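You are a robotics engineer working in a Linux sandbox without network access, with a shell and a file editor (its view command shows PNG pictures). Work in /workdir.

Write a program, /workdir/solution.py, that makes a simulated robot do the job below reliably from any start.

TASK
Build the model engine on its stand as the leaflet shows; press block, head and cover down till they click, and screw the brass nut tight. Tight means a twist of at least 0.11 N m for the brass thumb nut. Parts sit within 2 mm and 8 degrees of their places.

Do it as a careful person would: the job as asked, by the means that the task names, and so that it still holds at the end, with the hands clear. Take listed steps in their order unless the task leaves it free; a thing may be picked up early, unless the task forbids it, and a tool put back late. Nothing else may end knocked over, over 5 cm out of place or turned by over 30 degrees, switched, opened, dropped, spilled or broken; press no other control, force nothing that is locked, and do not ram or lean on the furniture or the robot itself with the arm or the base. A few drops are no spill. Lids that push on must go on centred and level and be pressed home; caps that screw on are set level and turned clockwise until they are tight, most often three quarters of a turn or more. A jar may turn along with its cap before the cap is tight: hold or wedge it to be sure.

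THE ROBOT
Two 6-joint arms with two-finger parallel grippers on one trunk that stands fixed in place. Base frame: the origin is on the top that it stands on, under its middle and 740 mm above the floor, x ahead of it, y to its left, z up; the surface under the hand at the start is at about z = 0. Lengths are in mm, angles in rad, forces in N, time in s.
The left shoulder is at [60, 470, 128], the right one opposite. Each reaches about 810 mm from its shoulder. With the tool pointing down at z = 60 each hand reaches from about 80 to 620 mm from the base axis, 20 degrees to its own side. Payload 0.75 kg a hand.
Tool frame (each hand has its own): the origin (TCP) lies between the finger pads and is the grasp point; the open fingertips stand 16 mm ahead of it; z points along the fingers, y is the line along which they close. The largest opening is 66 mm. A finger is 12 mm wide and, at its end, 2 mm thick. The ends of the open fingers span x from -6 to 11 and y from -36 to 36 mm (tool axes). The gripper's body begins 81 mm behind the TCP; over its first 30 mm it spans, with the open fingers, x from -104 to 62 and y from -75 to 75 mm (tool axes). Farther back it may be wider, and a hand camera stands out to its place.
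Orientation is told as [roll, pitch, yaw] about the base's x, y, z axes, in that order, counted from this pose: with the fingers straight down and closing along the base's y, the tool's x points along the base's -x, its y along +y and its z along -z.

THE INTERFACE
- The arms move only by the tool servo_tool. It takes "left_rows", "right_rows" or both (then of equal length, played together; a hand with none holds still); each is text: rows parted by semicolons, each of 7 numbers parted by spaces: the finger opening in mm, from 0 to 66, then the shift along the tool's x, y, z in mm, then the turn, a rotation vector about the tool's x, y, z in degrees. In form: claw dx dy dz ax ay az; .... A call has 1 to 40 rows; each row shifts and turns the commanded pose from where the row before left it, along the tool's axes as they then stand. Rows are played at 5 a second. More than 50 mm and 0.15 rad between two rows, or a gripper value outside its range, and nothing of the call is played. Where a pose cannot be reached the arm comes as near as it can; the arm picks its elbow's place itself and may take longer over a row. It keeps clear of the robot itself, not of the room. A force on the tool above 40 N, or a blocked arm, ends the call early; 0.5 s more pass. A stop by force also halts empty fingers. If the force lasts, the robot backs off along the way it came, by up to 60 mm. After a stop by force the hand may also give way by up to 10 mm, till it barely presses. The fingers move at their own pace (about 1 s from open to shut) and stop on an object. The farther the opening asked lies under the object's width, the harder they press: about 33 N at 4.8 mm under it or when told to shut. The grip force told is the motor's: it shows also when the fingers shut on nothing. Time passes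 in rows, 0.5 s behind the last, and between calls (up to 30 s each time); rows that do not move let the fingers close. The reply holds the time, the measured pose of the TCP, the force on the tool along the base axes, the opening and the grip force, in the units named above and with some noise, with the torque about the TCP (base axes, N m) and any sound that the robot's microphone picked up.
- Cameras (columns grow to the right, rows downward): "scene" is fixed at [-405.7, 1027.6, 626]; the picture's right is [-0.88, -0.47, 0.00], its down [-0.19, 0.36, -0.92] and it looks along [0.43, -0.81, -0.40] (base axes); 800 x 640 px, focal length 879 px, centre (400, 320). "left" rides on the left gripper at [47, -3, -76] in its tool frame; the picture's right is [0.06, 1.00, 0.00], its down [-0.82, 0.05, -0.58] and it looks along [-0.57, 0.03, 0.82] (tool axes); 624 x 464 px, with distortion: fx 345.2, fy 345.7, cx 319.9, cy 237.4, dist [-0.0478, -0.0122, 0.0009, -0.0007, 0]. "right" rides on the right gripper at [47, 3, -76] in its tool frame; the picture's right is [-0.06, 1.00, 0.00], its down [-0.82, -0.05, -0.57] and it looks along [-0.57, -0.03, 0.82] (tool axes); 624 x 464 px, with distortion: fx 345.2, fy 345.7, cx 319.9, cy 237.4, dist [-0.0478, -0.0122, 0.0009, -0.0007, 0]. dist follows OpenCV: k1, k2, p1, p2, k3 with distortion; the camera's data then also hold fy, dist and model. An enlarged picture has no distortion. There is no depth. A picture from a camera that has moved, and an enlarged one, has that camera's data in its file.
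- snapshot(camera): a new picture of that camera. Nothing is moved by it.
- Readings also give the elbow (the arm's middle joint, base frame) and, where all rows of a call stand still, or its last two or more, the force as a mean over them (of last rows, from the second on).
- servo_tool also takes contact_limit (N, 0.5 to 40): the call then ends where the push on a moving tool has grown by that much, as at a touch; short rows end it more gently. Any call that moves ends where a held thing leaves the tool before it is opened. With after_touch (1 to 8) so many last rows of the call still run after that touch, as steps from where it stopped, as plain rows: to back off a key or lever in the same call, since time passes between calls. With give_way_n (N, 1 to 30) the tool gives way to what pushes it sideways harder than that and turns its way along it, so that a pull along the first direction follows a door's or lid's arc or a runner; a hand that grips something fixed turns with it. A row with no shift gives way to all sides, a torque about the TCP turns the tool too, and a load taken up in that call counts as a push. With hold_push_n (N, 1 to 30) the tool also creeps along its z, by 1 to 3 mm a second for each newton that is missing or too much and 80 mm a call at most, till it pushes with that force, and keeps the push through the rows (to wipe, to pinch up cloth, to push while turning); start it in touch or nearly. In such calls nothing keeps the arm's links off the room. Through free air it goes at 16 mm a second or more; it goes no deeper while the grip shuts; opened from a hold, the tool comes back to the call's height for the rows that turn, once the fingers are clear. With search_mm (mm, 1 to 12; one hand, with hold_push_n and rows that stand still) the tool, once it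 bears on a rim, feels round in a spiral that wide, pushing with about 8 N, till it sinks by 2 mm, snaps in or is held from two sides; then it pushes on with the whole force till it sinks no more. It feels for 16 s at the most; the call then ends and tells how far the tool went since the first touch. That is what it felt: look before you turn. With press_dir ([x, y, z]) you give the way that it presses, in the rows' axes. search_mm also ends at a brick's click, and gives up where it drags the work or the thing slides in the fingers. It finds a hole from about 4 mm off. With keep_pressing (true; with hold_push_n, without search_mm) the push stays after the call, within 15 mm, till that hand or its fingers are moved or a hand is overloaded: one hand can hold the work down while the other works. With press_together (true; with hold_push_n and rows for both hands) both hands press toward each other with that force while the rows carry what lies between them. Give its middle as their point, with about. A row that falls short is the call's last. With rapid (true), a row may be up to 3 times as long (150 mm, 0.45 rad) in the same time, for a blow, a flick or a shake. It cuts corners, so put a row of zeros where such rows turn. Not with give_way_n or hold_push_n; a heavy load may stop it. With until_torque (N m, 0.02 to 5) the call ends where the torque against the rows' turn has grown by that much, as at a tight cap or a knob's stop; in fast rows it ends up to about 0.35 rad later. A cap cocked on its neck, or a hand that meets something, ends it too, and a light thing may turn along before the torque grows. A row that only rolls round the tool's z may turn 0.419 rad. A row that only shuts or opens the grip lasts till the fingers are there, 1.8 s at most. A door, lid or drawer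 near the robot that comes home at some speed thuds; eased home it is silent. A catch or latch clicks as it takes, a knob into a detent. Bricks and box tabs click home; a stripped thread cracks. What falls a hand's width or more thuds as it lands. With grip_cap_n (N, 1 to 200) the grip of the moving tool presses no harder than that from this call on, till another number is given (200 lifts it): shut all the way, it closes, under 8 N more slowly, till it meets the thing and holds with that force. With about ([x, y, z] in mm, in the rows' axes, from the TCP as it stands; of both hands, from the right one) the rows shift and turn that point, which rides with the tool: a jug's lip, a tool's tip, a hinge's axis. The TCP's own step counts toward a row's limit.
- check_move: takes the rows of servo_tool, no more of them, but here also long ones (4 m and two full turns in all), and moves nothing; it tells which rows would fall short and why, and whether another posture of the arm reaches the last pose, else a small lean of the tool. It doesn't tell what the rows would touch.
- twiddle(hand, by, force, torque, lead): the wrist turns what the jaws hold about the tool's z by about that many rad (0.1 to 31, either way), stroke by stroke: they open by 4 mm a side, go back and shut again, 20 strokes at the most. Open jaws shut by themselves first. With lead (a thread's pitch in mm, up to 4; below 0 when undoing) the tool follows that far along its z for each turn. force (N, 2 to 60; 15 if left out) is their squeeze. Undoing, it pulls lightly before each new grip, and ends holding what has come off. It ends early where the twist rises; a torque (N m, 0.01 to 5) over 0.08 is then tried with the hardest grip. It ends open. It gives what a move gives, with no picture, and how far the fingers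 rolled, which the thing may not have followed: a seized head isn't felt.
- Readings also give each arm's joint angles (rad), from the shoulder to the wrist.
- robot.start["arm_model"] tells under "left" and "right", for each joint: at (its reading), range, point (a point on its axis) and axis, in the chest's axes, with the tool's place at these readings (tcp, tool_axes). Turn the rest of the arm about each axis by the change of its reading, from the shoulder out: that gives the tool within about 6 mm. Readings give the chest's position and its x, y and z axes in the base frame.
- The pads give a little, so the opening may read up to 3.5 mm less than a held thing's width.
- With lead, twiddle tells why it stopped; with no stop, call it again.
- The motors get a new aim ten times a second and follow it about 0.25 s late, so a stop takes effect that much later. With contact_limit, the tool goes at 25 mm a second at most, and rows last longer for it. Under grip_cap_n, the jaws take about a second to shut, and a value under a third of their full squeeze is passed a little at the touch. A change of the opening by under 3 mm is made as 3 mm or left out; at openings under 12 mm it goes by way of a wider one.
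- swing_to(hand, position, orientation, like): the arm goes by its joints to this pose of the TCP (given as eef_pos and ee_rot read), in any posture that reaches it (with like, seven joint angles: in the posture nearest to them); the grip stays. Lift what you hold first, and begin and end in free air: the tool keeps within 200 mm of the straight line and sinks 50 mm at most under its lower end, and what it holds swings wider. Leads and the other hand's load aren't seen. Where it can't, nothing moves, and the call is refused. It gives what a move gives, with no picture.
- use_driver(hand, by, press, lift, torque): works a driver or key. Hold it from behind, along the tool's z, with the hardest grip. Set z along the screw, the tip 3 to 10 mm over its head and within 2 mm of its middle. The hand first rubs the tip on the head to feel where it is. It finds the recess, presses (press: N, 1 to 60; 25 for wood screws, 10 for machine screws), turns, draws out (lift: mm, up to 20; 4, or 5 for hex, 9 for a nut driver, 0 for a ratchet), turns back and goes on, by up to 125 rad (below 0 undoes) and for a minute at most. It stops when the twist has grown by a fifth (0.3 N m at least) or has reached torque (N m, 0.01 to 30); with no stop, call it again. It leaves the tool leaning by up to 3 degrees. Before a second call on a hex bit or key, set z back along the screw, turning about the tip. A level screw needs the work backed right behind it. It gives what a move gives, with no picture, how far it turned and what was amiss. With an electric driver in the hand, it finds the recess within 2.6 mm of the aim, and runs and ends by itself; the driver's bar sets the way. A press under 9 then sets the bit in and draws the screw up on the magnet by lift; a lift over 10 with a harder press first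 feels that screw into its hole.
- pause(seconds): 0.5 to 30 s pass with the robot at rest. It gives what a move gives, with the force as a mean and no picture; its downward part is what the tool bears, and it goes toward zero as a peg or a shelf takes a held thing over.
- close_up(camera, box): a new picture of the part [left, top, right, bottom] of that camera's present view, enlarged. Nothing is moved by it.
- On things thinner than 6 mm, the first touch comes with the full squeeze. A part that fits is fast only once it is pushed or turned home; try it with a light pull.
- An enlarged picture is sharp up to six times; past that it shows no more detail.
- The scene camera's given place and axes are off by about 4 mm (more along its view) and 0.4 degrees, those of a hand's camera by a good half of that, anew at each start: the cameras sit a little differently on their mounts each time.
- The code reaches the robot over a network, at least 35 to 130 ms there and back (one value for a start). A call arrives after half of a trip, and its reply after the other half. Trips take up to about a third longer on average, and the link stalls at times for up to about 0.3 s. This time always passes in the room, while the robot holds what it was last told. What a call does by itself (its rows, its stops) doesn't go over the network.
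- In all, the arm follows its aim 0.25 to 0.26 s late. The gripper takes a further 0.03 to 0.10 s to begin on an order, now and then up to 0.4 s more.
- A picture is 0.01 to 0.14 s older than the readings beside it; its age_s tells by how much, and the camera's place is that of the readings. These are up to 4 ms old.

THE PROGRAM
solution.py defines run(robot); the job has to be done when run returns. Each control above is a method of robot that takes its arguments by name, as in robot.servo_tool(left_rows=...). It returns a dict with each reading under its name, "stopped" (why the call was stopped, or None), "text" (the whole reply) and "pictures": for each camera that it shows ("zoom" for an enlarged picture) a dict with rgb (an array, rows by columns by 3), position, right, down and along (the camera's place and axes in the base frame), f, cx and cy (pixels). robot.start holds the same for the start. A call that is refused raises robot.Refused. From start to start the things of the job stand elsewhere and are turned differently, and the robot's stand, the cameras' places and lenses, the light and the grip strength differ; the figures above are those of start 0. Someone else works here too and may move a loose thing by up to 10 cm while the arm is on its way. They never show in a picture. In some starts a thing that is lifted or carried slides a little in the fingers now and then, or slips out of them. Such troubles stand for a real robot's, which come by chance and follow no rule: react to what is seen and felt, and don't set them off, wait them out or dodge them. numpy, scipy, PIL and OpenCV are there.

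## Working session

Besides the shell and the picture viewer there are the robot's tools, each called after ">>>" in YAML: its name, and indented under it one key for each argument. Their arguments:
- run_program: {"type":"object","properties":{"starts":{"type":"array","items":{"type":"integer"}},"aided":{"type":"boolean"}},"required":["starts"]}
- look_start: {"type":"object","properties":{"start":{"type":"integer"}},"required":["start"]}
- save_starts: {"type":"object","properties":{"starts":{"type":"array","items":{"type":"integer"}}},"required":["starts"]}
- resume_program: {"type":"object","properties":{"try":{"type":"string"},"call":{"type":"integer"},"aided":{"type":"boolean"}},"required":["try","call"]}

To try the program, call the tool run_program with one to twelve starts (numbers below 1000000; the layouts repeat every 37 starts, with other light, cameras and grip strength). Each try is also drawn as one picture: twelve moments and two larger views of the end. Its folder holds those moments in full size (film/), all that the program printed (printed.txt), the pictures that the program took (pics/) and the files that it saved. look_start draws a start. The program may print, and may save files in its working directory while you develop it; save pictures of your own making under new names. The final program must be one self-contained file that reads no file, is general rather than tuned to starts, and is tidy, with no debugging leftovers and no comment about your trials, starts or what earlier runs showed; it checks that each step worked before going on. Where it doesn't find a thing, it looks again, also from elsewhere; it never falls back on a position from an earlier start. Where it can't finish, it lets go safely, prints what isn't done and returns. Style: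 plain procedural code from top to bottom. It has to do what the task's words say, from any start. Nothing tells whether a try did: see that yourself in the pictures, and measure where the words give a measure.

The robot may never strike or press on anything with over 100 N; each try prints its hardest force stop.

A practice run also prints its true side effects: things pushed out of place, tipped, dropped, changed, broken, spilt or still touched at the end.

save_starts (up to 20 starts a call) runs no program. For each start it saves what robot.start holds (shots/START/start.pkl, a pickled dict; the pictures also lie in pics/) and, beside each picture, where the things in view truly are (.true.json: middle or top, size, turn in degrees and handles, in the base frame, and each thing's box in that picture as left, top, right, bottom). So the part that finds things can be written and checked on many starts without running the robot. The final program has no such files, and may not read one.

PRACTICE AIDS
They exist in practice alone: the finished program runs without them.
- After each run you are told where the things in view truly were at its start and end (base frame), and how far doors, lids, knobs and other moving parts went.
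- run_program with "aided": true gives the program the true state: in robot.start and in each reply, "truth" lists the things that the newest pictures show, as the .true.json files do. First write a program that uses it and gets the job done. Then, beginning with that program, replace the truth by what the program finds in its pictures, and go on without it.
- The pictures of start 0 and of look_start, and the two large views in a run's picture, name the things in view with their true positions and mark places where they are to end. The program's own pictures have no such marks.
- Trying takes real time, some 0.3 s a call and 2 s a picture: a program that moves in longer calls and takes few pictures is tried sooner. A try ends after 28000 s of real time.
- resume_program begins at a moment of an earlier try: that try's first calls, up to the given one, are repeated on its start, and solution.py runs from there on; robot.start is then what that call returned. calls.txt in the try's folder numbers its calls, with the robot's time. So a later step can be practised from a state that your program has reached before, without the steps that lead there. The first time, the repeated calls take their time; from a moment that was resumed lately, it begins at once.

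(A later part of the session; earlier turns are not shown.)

View /workdir/v/a.png

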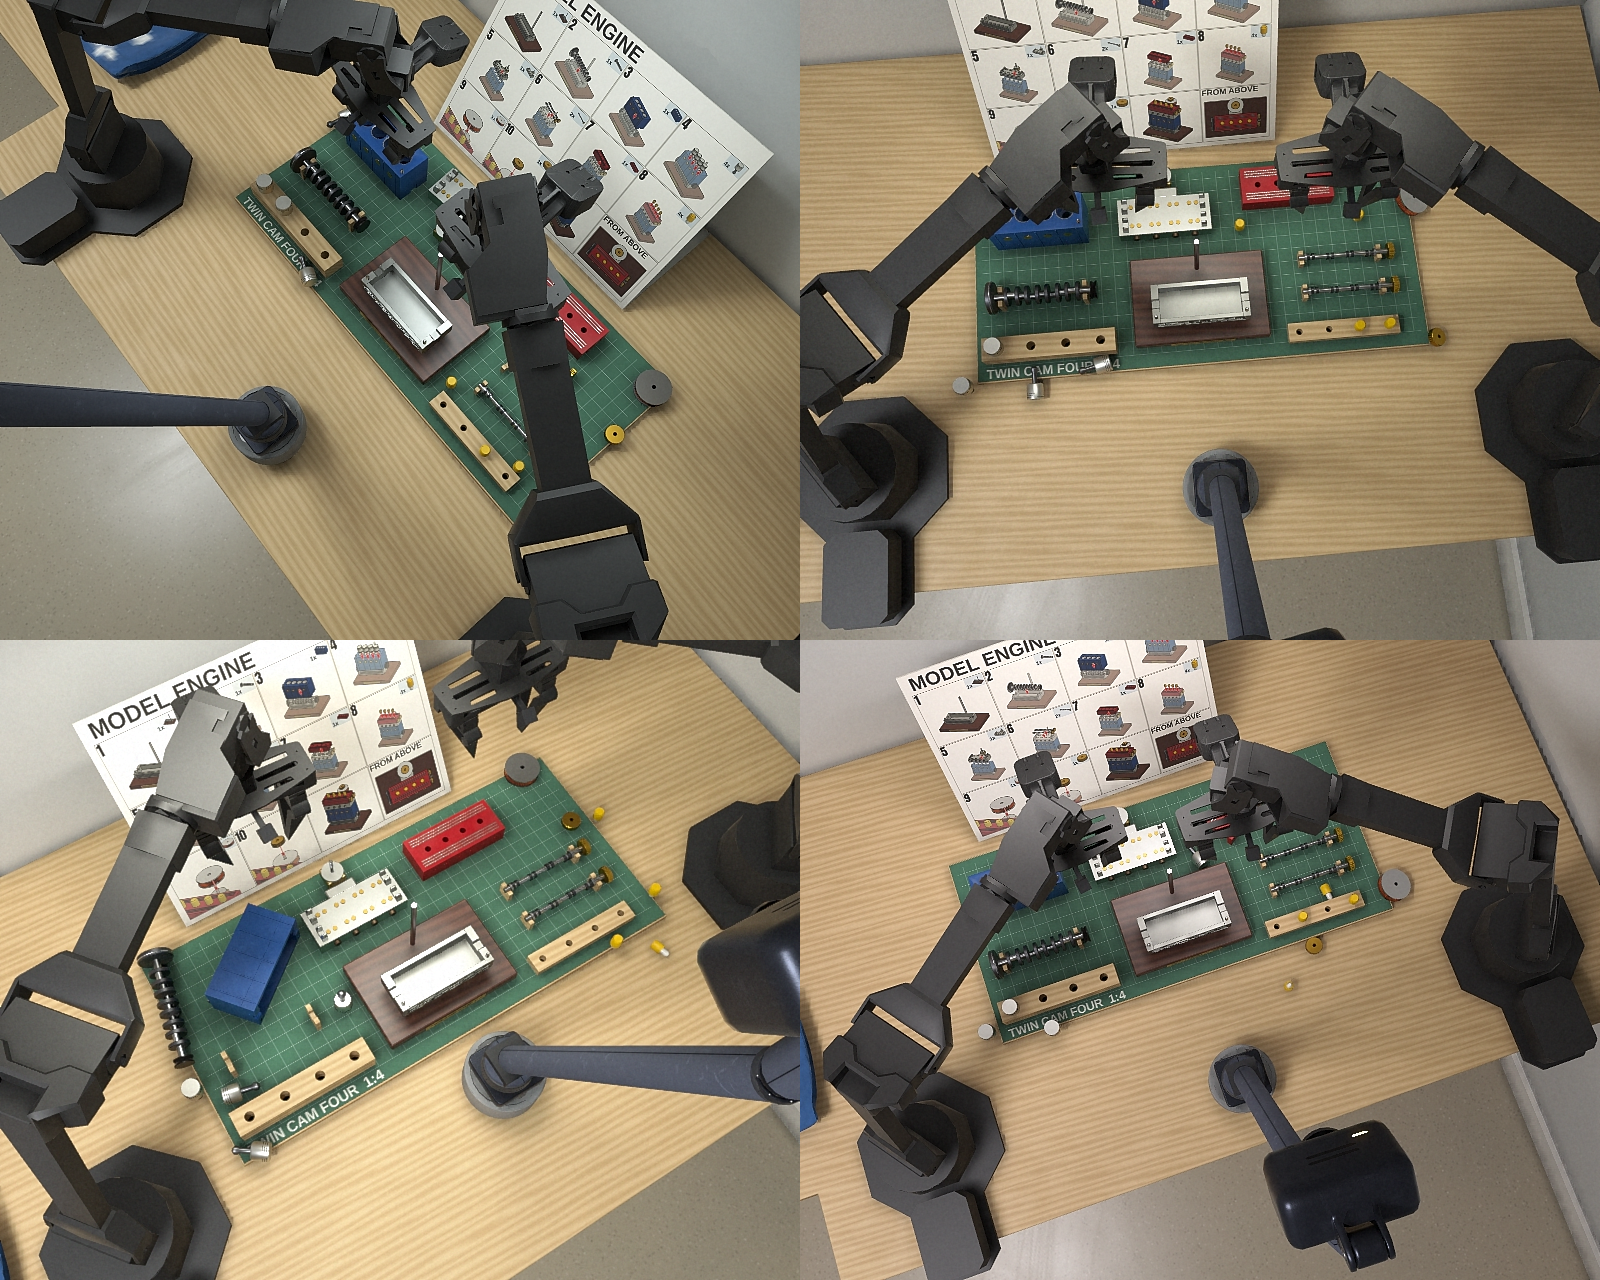

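```bash
cd /workdir; cat > solution.py <<'E'
import numpy as np, json, pickle
def run(robot):
    print(json.dumps(robot.start.get('truth'))[:6000])
    r=robot.servo_tool(left_rows=';'.join(['66 0 25 0 0 0 0']*10),right_rows=';'.join(['66 0 -16 -4 0 0 0']*10))
    print(r['text']); print(r.keys(), list(r['pictures']))
    r=robot.close_up(camera='scene',box=[320,110,520,270])
    print(r['text']); print({k:(v.shape if k=='rgb' else v) for k,v in r['pictures']['zoom'].items()})
    for b in ([320,110,430,198],[410,110,520,198],[320,180,430,268],[410,180,520,268]):
        robot.close_up(camera='scene',box=b)
    print([a for a in dir(robot) if not a.startswith('_')])
E
```

```text
(no output)
```

>>> run_program:
  starts: [1]
  aided: true

```text
start 1: the program ran to its end; ended at 3 s after 6 calls; force stops 0; side effects: none; picture: runs/004_start1/film.png
truly, at the start (base frame, mm): crankshaft middle [185.0, 223.0, 34.0], turned -90.0 degrees; piston middle [134.0, 330.0, 21.0], turned 35.0 degrees; piston middle [112.0, 242.0, 36.0], turned -90.0 degrees; piston middle [355.0, 240.0, 22.0], turned -98.0 degrees; piston middle [235.0, 372.0, 12.0], turned 40.0 degrees; camshaft middle [158.0, -208.0, 25.0], turned -90.0 degrees; camshaft middle [112.0, -330.0, 9.0], turned -2.0 degrees; spark plug boot middle [78.0, -174.0, 23.0], turned -80.0 degrees; spark plug boot middle [79.0, -36.0, 23.0], turned 32.0 degrees; spark plug boot middle [102.0, -214.0, 25.0], turned -90.0 degrees; spark plug boot middle [102.0, -256.0, 25.0], turned -90.0 degrees; air cleaner middle [384.0, -328.0, 13.0], turned -21.0 degrees; cylinder block middle [290.0, 223.0, 48.0], turned -90.0 degrees; cylinder head middle [311.0, 45.0, 39.0], turned -90.0 degrees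; cam cover middle [320.0, -135.0, 24.0], turned -90.0 degrees; brass thumb nut middle [237.0, -313.0, 17.0], turned 69.0 degrees
truly, at the end (base frame, mm): crankshaft middle [185.0, 223.0, 34.0], turned -90.0 degrees; piston middle [134.0, 330.0, 21.0], turned 35.0 degrees; piston middle [112.0, 242.0, 36.0], turned -90.0 degrees; piston middle [355.0, 240.0, 22.0], turned -98.0 degrees; piston middle [235.0, 372.0, 12.0], turned 40.0 degrees; camshaft middle [158.0, -208.0, 25.0], turned -90.0 degrees; camshaft middle [112.0, -330.0, 9.0], turned -2.0 degrees; spark plug boot middle [78.0, -174.0, 23.0], turned -80.0 degrees; spark plug boot middle [79.0, -36.0, 23.0], turned 32.0 degrees; spark plug boot middle [102.0, -214.0, 25.0], turned -90.0 degrees; spark plug boot middle [102.0, -256.0, 25.0], turned -90.0 degrees; air cleaner middle [384.0, -328.0, 13.0], turned -21.0 degrees; cylinder block middle [290.0, 223.0, 48.0], turned -90.0 degrees; cylinder head middle [311.0, 45.0, 39.0], turned -90.0 degrees; cam cover middle [320.0, -135.0, 24.0], turned -90.0 degrees; brass thumb nut middle [237.0, -313.0, 17.0], turned 69.0 degrees
oot_top_z": [13.0, 38.0]}, {"name": "spark plug boot", "centre": [102.0, -256.0, 25.0], "size": [14.0, 14.0, 26.0], "yaw": -90.0, "tilt": 0, "foot_top_z": [13.0, 38.0]}, {"name": "air cleaner", "centre": [384.0, -328.0, 13.0], "size": [50.0, 48.0, 14.0], "yaw": -21.0, "tilt": 14, "foot_top_z": [-2.0, 27.0]}, {"name": "cylinder block", "centre": [290.0, 223.0, 48.0], "size": [132.0, 54.0, 75.0], "yaw": -90.0, "tilt": 0, "foot_top_z": [10.0, 85.0]}, {"name": "cylinder head", "centre": [311.0, 45.0, 39.0], "size": [132.0, 99.0, 58.0], "yaw": -90.0, "tilt": 0, "foot_top_z": [10.0, 68.0]}, {"name": "cam cover", "centre": [320.0, -135.0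, 24.0], "size": [132.0, 54.0, 28.0], "yaw": -90.0, "tilt": 0, "foot_top_z": [10.0, 38.0]}, {"name": "brass thumb nut", "centre": [237.0, -313.0, 17.0], "size": [26.0, 26.0, 13.0], "yaw": 69.0, "tilt": 0, "foot_top_z": [10.0, 23.0]}]
t: 2.8
left_eef_pos: [280.6, 326.2, 280.2]
left_ee_rot: [0.007, 0.009, -0.004]
left_ft_force: [6.8, -5.7, 3.7]
left_torque: [-0.08, -0.27, 0.02]
left_width: 65.9
left_grip_force: 0.1
left_joint angles: [0.578, -0.297, 0.0, 1.709, 0.0, 1.742, 0.574]
left_elbow: [34.1, 486.9, 431.9]
right_eef_pos: [314.1, -329.6, 271.0]
right_ee_rot: [-0.005, 0.016, 0.005]
right_ft_force: [8.7, 4.3, 3.6]
right_torque: [0.16, -0.11, 0.02]
right_width: 65.9
right_grip_force: 0.1
right_joint angles: [0.501, -0.209, 0.0, 1.658, 0.003, 1.71, 0.496]
right_elbow: [55.9, -472.2, 434.0]
left joints allow a turn about the tool's z of: [3.491, -2.443]
right joints allow a turn about the tool's z of: [2.443, -3.491]
chest position: [-0.0, -0.0, 128.1]
chest axes: [[1.0, 0.0, 0.0], [0.0, 1.0, 0.0], [0.0, 0.0, 1.0]]
head pan, tilt: [0.051, 1.098]
dict_keys(['stopped', 'text', 't', 'left_eef_pos', 'left_ee_rot', 'left_ft_force', 'left_torque', 'left_width', 'left_grip_force', 'left_joint angles', 'left_elbow', 'right_eef_pos', 'right_ee_rot', 'right_ft_force', 'right_torque', 'right_width', 'right_grip_force', 'right_joint angles', 'right_elbow', "left joints allow a turn about the tool's z of", "right joints allow a turn about the tool's z of", 'chest position', 'chest axes', 'head pan, tilt', 'truth', 'pictures']) []
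4.00 times; it has an f, cx and cy of its own
{'position': array([-96.2,   3.3, 647.2]), 'right': array([ 0.0506, -0.9987,  0.    ]), 'down': array([-0.8888, -0.045 , -0.4561]), 'along': array([ 0.4556,  0.0231, -0.8899]), 'f': 1286.0, 'cx': 320.0, 'cy': 840.0, 'age_s': 0.045, 'rgb': (640, 800, 3)}
['Refused', 'start']
```

```bash
cd /workdir; ls runs/004_start1 runs/004_start1/*/; cat runs/004_start1/calls.txt; python3 -c "
import cv2,glob,numpy as np
f=sorted(glob.glob('runs/004_start1/pics/*zoom*.png'));print(f)
i=[cv2.imread(x) for x in f[1:]]
cv2.imwrite('v/a.png',np.vstack([np.hstack(i[:2]),np.hstack(i[2:])]))"
```

```text
runs/004_start1:
calls.txt
film
film.png
pics
printed.txt
solution.py

runs/004_start1/film/:
00_0s.png
01_0s.png
02_0s.png
03_0s.png
04_0s.png
05_0s.png
06_3s.png
07_3s.png
08_3s.png
09_3s.png
10_3s.png
11_3s.png

runs/004_start1/pics/:
000_left.json
000_left.png
000_right.json
000_right.png
000_scene.json
000_scene.png
002_zoom.json
002_zoom.png
003_zoom.json
003_zoom.png
004_zoom.json
004_zoom.png
005_zoom.json
005_zoom.png
006_zoom.json
006_zoom.png
1 2.8 s servo_tool
2 2.8 s close_up
3 2.9 s close_up
4 2.9 s close_up
5 3.0 s close_up
6 3.0 s close_up
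['runs/004_start1/pics/002_zoom.png', 'runs/004_start1/pics/003_zoom.png', 'runs/004_start1/pics/004_zoom.png', 'runs/004_start1/pics/005_zoom.png', 'runs/004_start1/pics/006_zoom.png']
```

View /workdir/v/a.png

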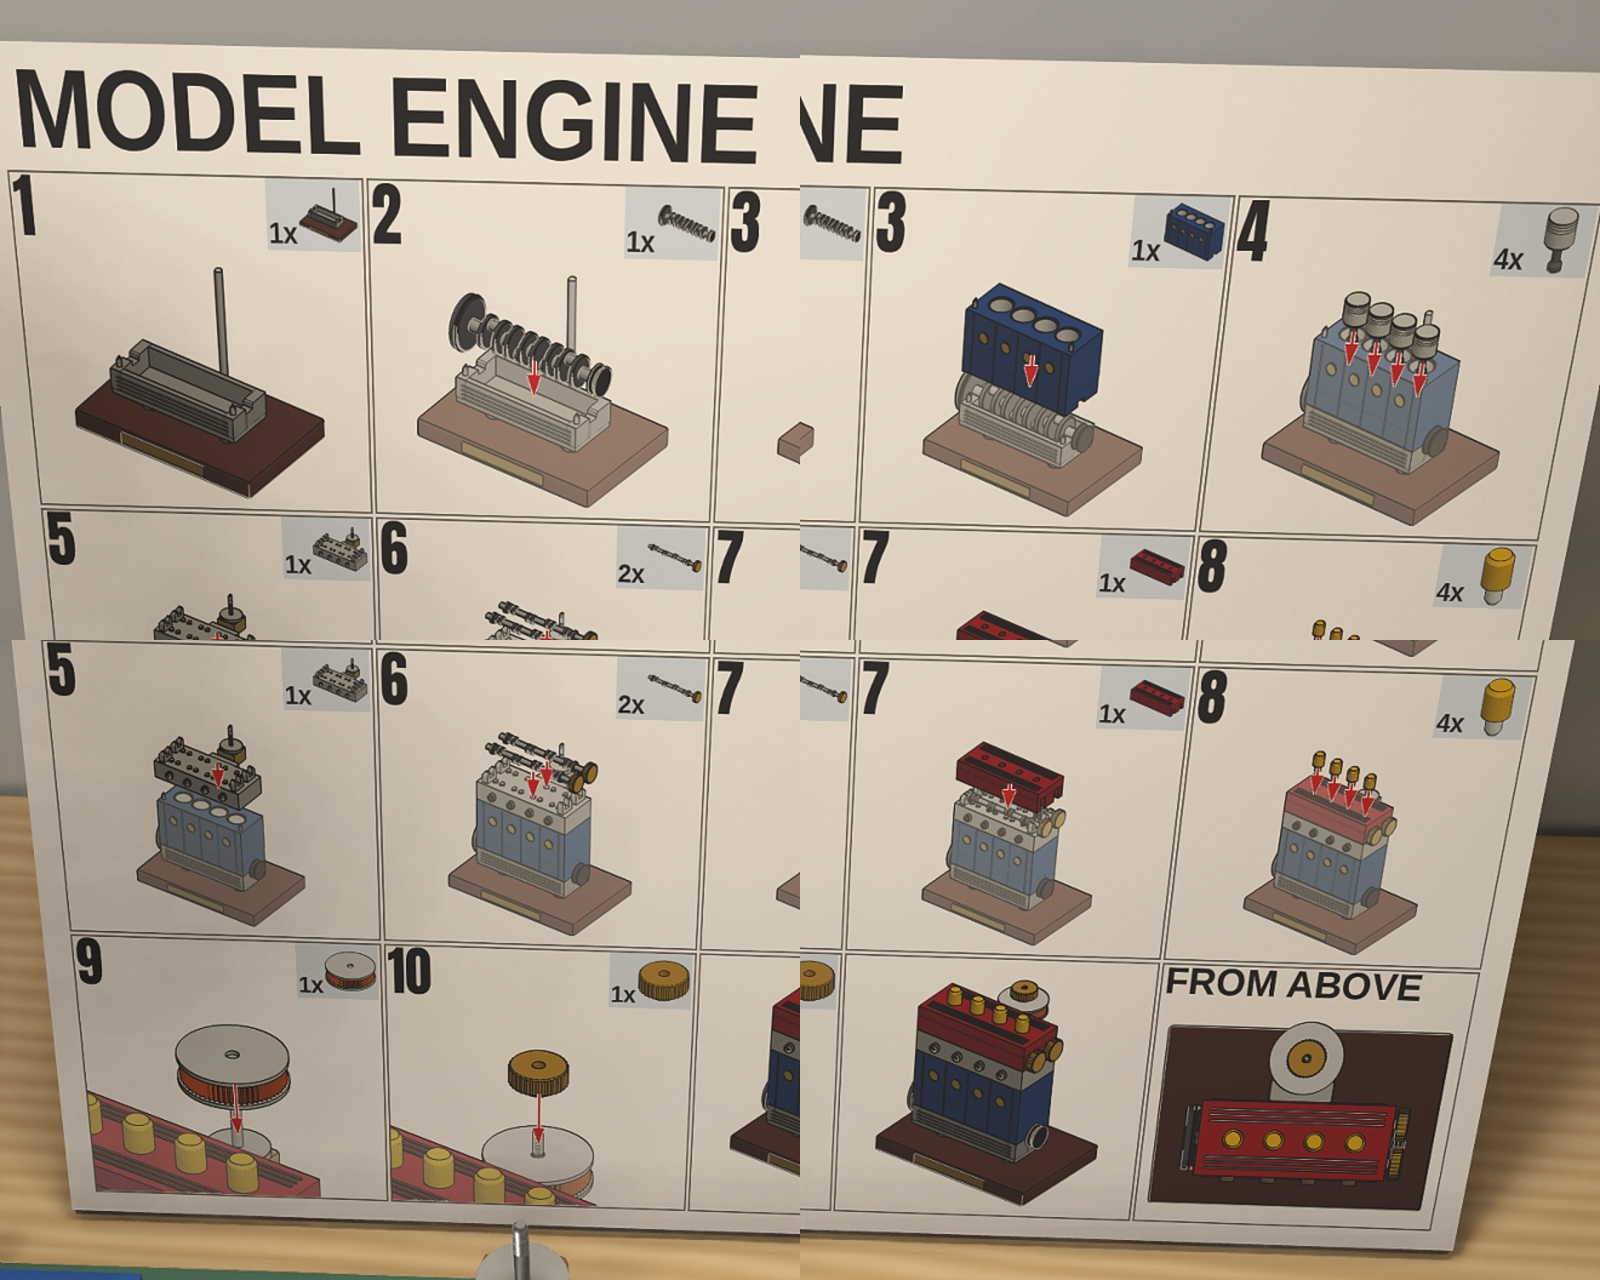

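```bash
cd /workdir; cat > solution.py <<'E'
import numpy as np, json, pickle
def run(robot):
    json.dump(robot.start.get('truth'),open('truth.json','w'))
    r=robot.servo_tool(left_rows=';'.join(['66 -10 30 -8 0 0 0']*10),right_rows=';'.join(['66 -10 -26 -8 0 0 0']*10))
    r=robot.snapshot(camera='scene')
    p=r['pictures']['scene']
    T=r['truth']
    print([t['name'] for t in T])
    head=[t for t in T if t['name']=='cylinder head'][0]
    pts=[(np.array(head['centre'])+[-155,-40,0],110)]
    for t in T:
        if t['name'] in('cylinder head','cylinder block','cam cover','crankshaft'): pts.append((np.array(t['centre']),95))
    pts.append((np.array([t for t in T if t['name']=='camshaft'][0]['centre']),95))
    for c,rad in pts:
        d=c-p['position']; z=d@p['along']; u=p['cx']+p['f']*(d@p['right'])/z; v=p['cy']+p['f']*(d@p['down'])/z
        w=rad*p['f']/z
        try: robot.close_up(camera='scene',box=[int(u-w),int(v-w*.8),int(u+w),int(v+w*.8)])
        except robot.Refused as e: print(e)
E
python3 - <<'E'
import json,glob,collections
for n in ('piston','spark plug boot'):
  print('==',n)
  for i in range(37):
    seen={}
    for f in glob.glob(f'/workdir/shots/{i}/pics/*.true.json'):
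        for t in json.load(open(f))['things']:
            if t['name']==n: seen[tuple(t['centre'])]=t
    print(i,'; '.join(f"{[int(a) for a in t['centre']]}y{int(t['yaw'])}t{t['tilt']}".replace(', ',',') for t in seen.values()))
E
cat shots/4/pics/000_scene.true.json | python3 -c "
import json,sys
for t in json.load(sys.stdin)['things']:
    if 'engine' in t['name']: print(t)"
```

```text
== piston
0 [66,290,14]y102t96; [112,242,36]y-90t0; [64,228,23]y-28t0; [77,156,22]y-12t90
1 [134,330,21]y35t90; [112,242,36]y-90t0; [355,240,22]y-98t90; [235,372,12]y40t90
2 [152,220,21]y-161t90; [148,329,14]y166t96; [60,245,14]y-104t96; [146,139,21]y-9t90
3 [212,290,36]y-90t0; [212,242,36]y-90t0; [140,122,11]y9t90; [364,-70,21]y-117t90
4 [112,290,36]y-90t0; [70,319,22]y81t90; [81,160,22]y-10t90
5 [162,290,36]y-90t0; [162,242,36]y-90t0; [305,324,22]y52t90; [112,303,23]y114t0
6 [212,290,36]y-90t0; [212,242,36]y-90t0; [466,265,22]y-119t90; [165,199,21]y128t90
7 [212,290,36]y-90t0; [212,242,36]y-90t0; [179,152,22]y-19t90; [378,324,22]y81t90
8 [212,290,36]y-90t0; [180,249,22]y-23t90; [360,-53,22]y178t90; [172,-135,22]y-2t90
9 [112,290,36]y-90t0; [112,242,36]y-90t0; [112,194,36]y-90t0; [60,220,23]y-113t0
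10 [212,327,23]y-114t18; [212,242,36]y-90t0; [162,119,23]y-4t0; [455,246,22]y-141t90
11 [301,176,30]y80t36; [330,276,17]y-124t50; [232,288,23]y176t0; [298,126,28]y-108t43
12 [158,302,14]y-76t96; [212,242,36]y-90t0; [125,227,12]y157t90; [181,145,21]y9t90
13 [112,290,36]y-90t0; [112,242,36]y-90t0; [232,154,22]y-91t90; [58,159,23]y-133t0
14 [166,286,14]y-115t96; [212,242,36]y-90t0; [453,241,22]y126t91; [173,214,22]y-1t90
15 [81,299,21]y-162t90; [112,242,36]y-90t0; [354,249,22]y-148t90; [174,332,23]y-6t0
16 [199,314,12]y-97t90; [212,192,36]y-90t0; [373,308,23]y157t180; [271,283,23]y24t0
17 [313,378,11]y156t90; [212,242,36]y-90t0; [157,-133,23]y122t0; [181,144,21]y-180t90
18 [224,348,11]y-85t90; [212,242,36]y-90t0; [174,126,22]y5t90; [212,146,36]y-90t0
19 [212,290,36]y-90t0; [212,242,36]y-90t0; [171,117,22]y6t90; [172,314,22]y24t90
20 [212,290,36]y-90t0; [212,242,36]y-90t0; [138,207,11]y-3t90; [167,348,12]y125t90
21 [212,290,36]y-90t0; [261,386,12]y104t90; [167,231,21]y107t90; [224,439,11]y21t90
22 [212,290,36]y-90t0; [164,243,14]y-1t96; [178,158,22]y13t90; [164,336,23]y163t0
23 [163,295,14]y91t96; [212,242,36]y-90t0; [169,218,14]y-98t96; [66,173,12]y-7t90
24 [149,284,22]y168t90; [78,308,21]y-34t90; [184,122,33]y105t180; [177,334,23]y52t0
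25 [115,296,12]y0t90; [212,242,36]y-90t0; [160,230,23]y-78t0; [177,154,21]y-169t90
26 [205,428,12]y-82t90; [212,242,36]y-90t0; [158,151,23]y28t0; [155,195,23]y20t0
27 [212,290,36]y-90t0; [212,242,36]y-90t0; [169,130,22]y43t90; [387,316,22]y80t90
28 [212,290,36]y-90t0; [212,242,36]y-90t0; [178,200,22]y14t90; [212,146,36]y-90t0
29 [112,290,36]y-90t0; [84,248,22]y-171t90; [238,306,22]y-5t90; [59,177,23]y118t0
30 [112,290,36]y-90t0; [196,238,33]y-114t180; [155,336,23]y-134t0; [-45,110,12]y4t90
31 [233,322,21]y67t90; [212,242,36]y-90t0; [159,156,23]y164t0; [164,116,23]y-82t0
32 [63,287,14]y87t96; [112,242,36]y-90t0; [236,332,23]y12t0; [236,219,22]y-85t90
33 [212,290,36]y-90t0; [191,336,23]y-100t0; [164,242,23]y-53t0; [354,-50,22]y-71t90
34 [262,240,36]y-90t0; [262,192,36]y-90t0; [360,279,14]y165t96; [262,96,36]y-90t0
35 [112,290,36]y-90t0; [112,242,36]y-90t0; [63,285,23]y-53t0; [82,175,21]y179t90
36 [258,327,21]y-8t90; [179,231,21]y4t90; [166,188,21]y88t90; [212,146,36]y-90t0
== spark plug boot
0 [288,-261,23]y173t0; [146,-200,23]y9t0; [33,-257,13]y-115t180
1 [78,-174,23]y-80t0; [79,-36,23]y32t0; [102,-214,25]y-90t0; [102,-256,25]y-90t0
2 [244,-187,23]y-170t0; [80,158,23]y-9t0; [112,-285,23]y165t0; [102,-256,25]y-90t0
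3 [235,-115,23]y115t0; [157,-144,13]y-67t0; [267,-243,23]y165t0; [235,-248,23]y-64t0
4 [109,-321,13]y14t0
5 [124,174,23]y134t0; [184,-252,17]y-86t90; [170,-313,23]y-43t0
6 [260,-114,23]y129t0; [202,-172,25]y-90t0; [207,-364,13]y144t180; [187,-280,23]y178t0
7 [230,-114,23]y56t0; [365,-26,23]y74t0; [202,-214,25]y-90t0; [223,-258,23]y0t0
8 [352,-211,23]y20t0; [365,-98,23]y131t0; [276,-312,23]y68t0; [226,-280,23]y-72t0
9 [157,158,17]y48t90; [256,-109,23]y156t0; [123,-222,23]y-175t0
10 [353,-188,23]y-142t0; [474,-298,13]y30t0; [225,-202,23]y-122t0; [212,-312,23]y96t0
11 [493,-325,23]y15t0; [291,-169,23]y175t0; [252,-264,25]y-90t0; [244,-349,23]y82t0
12 [276,124,23]y72t0; [344,-139,23]y143t0; [202,-214,25]y-90t0; [247,-344,7]y75t90
13 [77,-295,23]y132t0; [242,-234,23]y-24t0; [29,-216,7]y102t90; [102,-256,25]y-90t0
14 [281,-391,7]y8t90; [268,124,23]y116t0; [226,-218,23]y3t0; [190,-311,23]y62t0
15 [251,-88,23]y144t0; [102,-214,25]y-90t0; [118,-310,23]y31t0
16 [365,-108,23]y-2t0; [224,-336,23]y-170t0; [229,-369,13]y-76t0
17 [246,-185,23]y120t180; [357,-95,23]y107t0; [241,-326,10]y-90t52; [190,-309,23]y157t0
18 [192,-326,13]y-163t0; [173,-186,23]y16t0; [202,-214,25]y-90t0; [219,-293,23]y-138t0
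19 [114,-131,7]y161t90; [270,-321,13]y41t0; [212,-288,23]y-94t0; [202,-256,25]y-90t0
20 [289,-327,13]y136t0; [350,-193,23]y-121t0; [202,-214,25]y-90t0; [190,-319,13]y34t0
21 [343,-151,23]y-6t0; [367,-233,23]y22t0; [246,-368,7]y-177t90; [200,-299,23]y111t0
22 [365,-62,23]y53t0; [365,-234,23]y92t0; [202,-214,25]y-90t0; [202,-256,25]y-90t0
23 [179,-8,23]y167t0; [173,-266,23]y-93t0; [202,-214,25]y-90t0; [265,-301,23]y-118t0
24 [71,-225,23]y172t0; [243,-325,13]y100t0; [36,-277,7]y-75t90; [105,-314,23]y-70t0
25 [225,-169,23]y24t0; [403,-228,23]y100t0; [202,-214,25]y-90t0; [202,-256,25]y-90t0
26 [343,-274,23]y-85t0; [356,-139,23]y161t0; [233,-215,17]y117t90; [271,-306,23]y-57t0
27 [369,-59,23]y-99t0; [371,-292,23]y136t0; [202,-214,25]y-90t0; [226,-302,23]y-47t0
28 [178,135,23]y14t0; [268,-326,13]y121t0; [202,-214,25]y-90t0; [217,-287,23]y-135t0
29 [233,168,23]y-136t0; [294,-356,13]y-60t180; [103,-285,23]y-124t0; [108,-330,7]y1t90
30 [285,-304,23]y-56t0; [109,-290,23]y33t0; [102,-256,25]y-90t0
31 [236,-113,23]y162t0; [350,-66,23]y-124t0; [202,-214,25]y-90t0; [236,-407,7]y43t90
32 [60,195,13]y17t0; [245,-216,23]y-160t0; [91,-285,23]y-26t0; [-8,-186,7]y77t90
33 [110,-117,13]y0t180; [202,-172,25]y-90t0; [228,-224,17]y-84t90; [202,-256,25]y-90t0
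34 [433,-278,23]y-97t0; [511,-361,23]y70t0; [252,-264,25]y-90t0; [252,-306,25]y-90t0
35 [313,-230,23]y11t0; [252,-148,23]y-129t0; [102,-214,25]y-90t0; [142,-304,23]y-8t0
36 [364,-200,23]y-170t0; [282,-304,23]y98t0; [205,-384,7]y-12t90; [202,-256,25]y-90t0
{'name': 'engine leaflet', 'centre': [492.0, -12.0, 133.0], 'size': [420.0, 193.0, 265.0], 'yaw': -91.0, 'tilt': 0, 'foot_top_z': [0.0, 265.0], 'box': [45, 100, 303, 404]}
{'name': 'engine project board', 'centre': [220.0, 5.0, 20.0], 'size': [640.0, 300.0, 39.0], 'yaw': -90.0, 'tilt': 0, 'foot_top_z': [0.0, 39.0], 'box': [2, 264, 522, 577]}
{'name': 'engine stand', 'centre': [163.0, 5.0, 76.0], 'size': [190.0, 126.0, 132.0], 'yaw': -90.0, 'tilt': 0, 'foot_top_z': [10.0, 142.0], 'box': [246, 277, 422, 437]}
```

>>> run_program:
  starts: [22,4]
  aided: true

```text
start 22: the program ran to its end; ended at 4 s after 8 calls; force stops 0; side effects: none; picture: runs/005_start22/film.png
truly, at the start (base frame, mm): crankshaft middle [285.0, 223.0, 34.0], turned -90.0 degrees; piston middle [212.0, 290.0, 36.0], turned -90.0 degrees; piston middle [164.0, 243.0, 14.0], turned -1.0 degrees; piston middle [178.0, 158.0, 22.0], turned 13.0 degrees; piston middle [164.0, 336.0, 23.0], turned 163.0 degrees; camshaft middle [258.0, -208.0, 25.0], turned -90.0 degrees; camshaft middle [308.0, -208.0, 25.0], turned -90.0 degrees; spark plug boot middle [365.0, -62.0, 23.0], turned 53.0 degrees; spark plug boot middle [365.0, -234.0, 23.0], turned 92.0 degrees; spark plug boot middle [202.0, -214.0, 25.0], turned -90.0 degrees; spark plug boot middle [202.0, -256.0, 25.0], turned -90.0 degrees; air cleaner middle [388.0, -318.0, 16.0], turned -137.0 degrees; cylinder block middle [390.0, 223.0, 48.0], turned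 -90.0 degrees; cylinder head middle [411.0, 45.0, 39.0], turned -90.0 degrees; cam cover middle [420.0, -135.0, 24.0], turned -90.0 degrees; brass thumb nut middle [180.0, -323.0, 9.0], turned 118.0 degrees
truly, at the end (base frame, mm): crankshaft middle [285.0, 223.0, 34.0], turned -90.0 degrees; piston middle [212.0, 290.0, 36.0], turned -90.0 degrees; piston middle [164.0, 243.0, 14.0], turned -1.0 degrees; piston middle [178.0, 158.0, 22.0], turned 13.0 degrees; piston middle [164.0, 336.0, 23.0], turned 163.0 degrees; camshaft middle [258.0, -208.0, 25.0], turned -90.0 degrees; camshaft middle [308.0, -208.0, 25.0], turned -90.0 degrees; spark plug boot middle [365.0, -62.0, 23.0], turned 53.0 degrees; spark plug boot middle [365.0, -234.0, 23.0], turned 92.0 degrees; spark plug boot middle [202.0, -214.0, 25.0], turned -90.0 degrees; spark plug boot middle [202.0, -256.0, 25.0], turned -90.0 degrees; air cleaner middle [388.0, -318.0, 16.0], turned -137.0 degrees; cylinder block middle [390.0, 223.0, 48.0], turned -90.0 degrees; cylinder head middle [411.0, 45.0, 39.0], turned -90.0 degrees; cam cover middle [420.0, -135.0, 24.0], turned -90.0 degrees; brass thumb nut middle [180.0, -323.0, 9.0], turned 118.0 degrees
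['crankshaft', 'piston', 'piston', 'piston', 'piston', 'camshaft', 'camshaft', 'spark plug boot', 'spark plug boot', 'spark plug boot', 'spark plug boot', 'air cleaner', 'cylinder block', 'cylinder head', 'cam cover', 'brass thumb nut']

start 4: the program ran to its end; ended at 3 s after 8 calls; force stops 0; side effects: none; picture: runs/005_start4/film.png
truly, at the start (base frame, mm): crankshaft middle [185.0, 223.0, 34.0], turned -90.0 degrees; piston middle [112.0, 290.0, 36.0], turned -90.0 degrees; piston middle [70.0, 319.0, 22.0], turned 81.0 degrees; piston middle [81.0, 160.0, 22.0], turned -10.0 degrees; camshaft middle [158.0, -209.0, 25.0], turned -90.0 degrees; camshaft middle [208.0, -209.0, 25.0], turned -90.0 degrees; spark plug boot middle [109.0, -321.0, 13.0], turned 14.0 degrees; air cleaner middle [330.0, -302.0, 17.0], turned -119.0 degrees; cylinder block middle [299.0, 217.0, 37.0], turned 104.0 degrees; cylinder head middle [311.0, 45.0, 39.0], turned -90.0 degrees; cam cover middle [300.0, -137.0, 24.0], turned -67.0 degrees; brass thumb nut middle [266.0, -326.0, 8.0], turned -83.0 degrees; engine leaflet middle [492.0, -12.0, 133.0], turned -91.0 degrees; engine project board middle [220.0, 5.0, 20.0], turned -90.0 degrees; engine stand middle [163.0, 5.0, 76.0], turned -90.0 degrees
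truly, at the end (base frame, mm): crankshaft middle [185.0, 223.0, 34.0], turned -90.0 degrees; piston middle [112.0, 290.0, 36.0], turned -90.0 degrees; piston middle [70.0, 319.0, 22.0], turned 81.0 degrees; piston middle [81.0, 160.0, 22.0], turned -10.0 degrees; camshaft middle [158.0, -209.0, 25.0], turned -90.0 degrees; camshaft middle [208.0, -209.0, 25.0], turned -90.0 degrees; spark plug boot middle [109.0, -321.0, 13.0], turned 14.0 degrees; spark plug boot middle [98.0, -283.0, 23.0], turned 170.0 degrees; air cleaner middle [330.0, -302.0, 17.0], turned -119.0 degrees; cylinder block middle [299.0, 217.0, 37.0], turned 104.0 degrees; cylinder head middle [311.0, 45.0, 39.0], turned -90.0 degrees; cam cover middle [300.0, -137.0, 24.0], turned -67.0 degrees; brass thumb nut middle [266.0, -326.0, 8.0], turned -83.0 degrees
['crankshaft', 'piston', 'piston', 'piston', 'camshaft', 'camshaft', 'spark plug boot', 'air cleaner', 'cylinder block', 'cylinder head', 'cam cover', 'brass thumb nut']
```

```bash
cd /workdir; cat > mont.py <<'E'
import cv2,sys,numpy as np
# usage: mont.py out cols width files...
out,cols,w=sys.argv[1],int(sys.argv[2]),int(sys.argv[3])
ims=[]
for f in sys.argv[4:]:
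    i=cv2.imread(f); i=cv2.resize(i,(w,int(i.shape[0]*w/i.shape[1])),interpolation=cv2.INTER_AREA)
    cv2.putText(i,f.split('/')[-1][:-4],(3,12),0,0.45,(255,0,255),1); ims.append(i)
h=max(i.shape[0] for i in ims)
ims=[np.pad(i,((0,h-i.shape[0]),(0,0),(0,0))) for i in ims]
while len(ims)%cols: ims.append(np.zeros_like(ims[0]))
cv2.imwrite(out,np.vstack([np.hstack(ims[k:k+cols]) for k in range(0,len(ims),cols)]))
E
python3 mont.py v/a.png 3 660 runs/005_start22/pics/*zoom.png;python3 mont.py v/b.png 3 660 runs/005_start4/pics/*zoom.png
```

```text
(no output)
```

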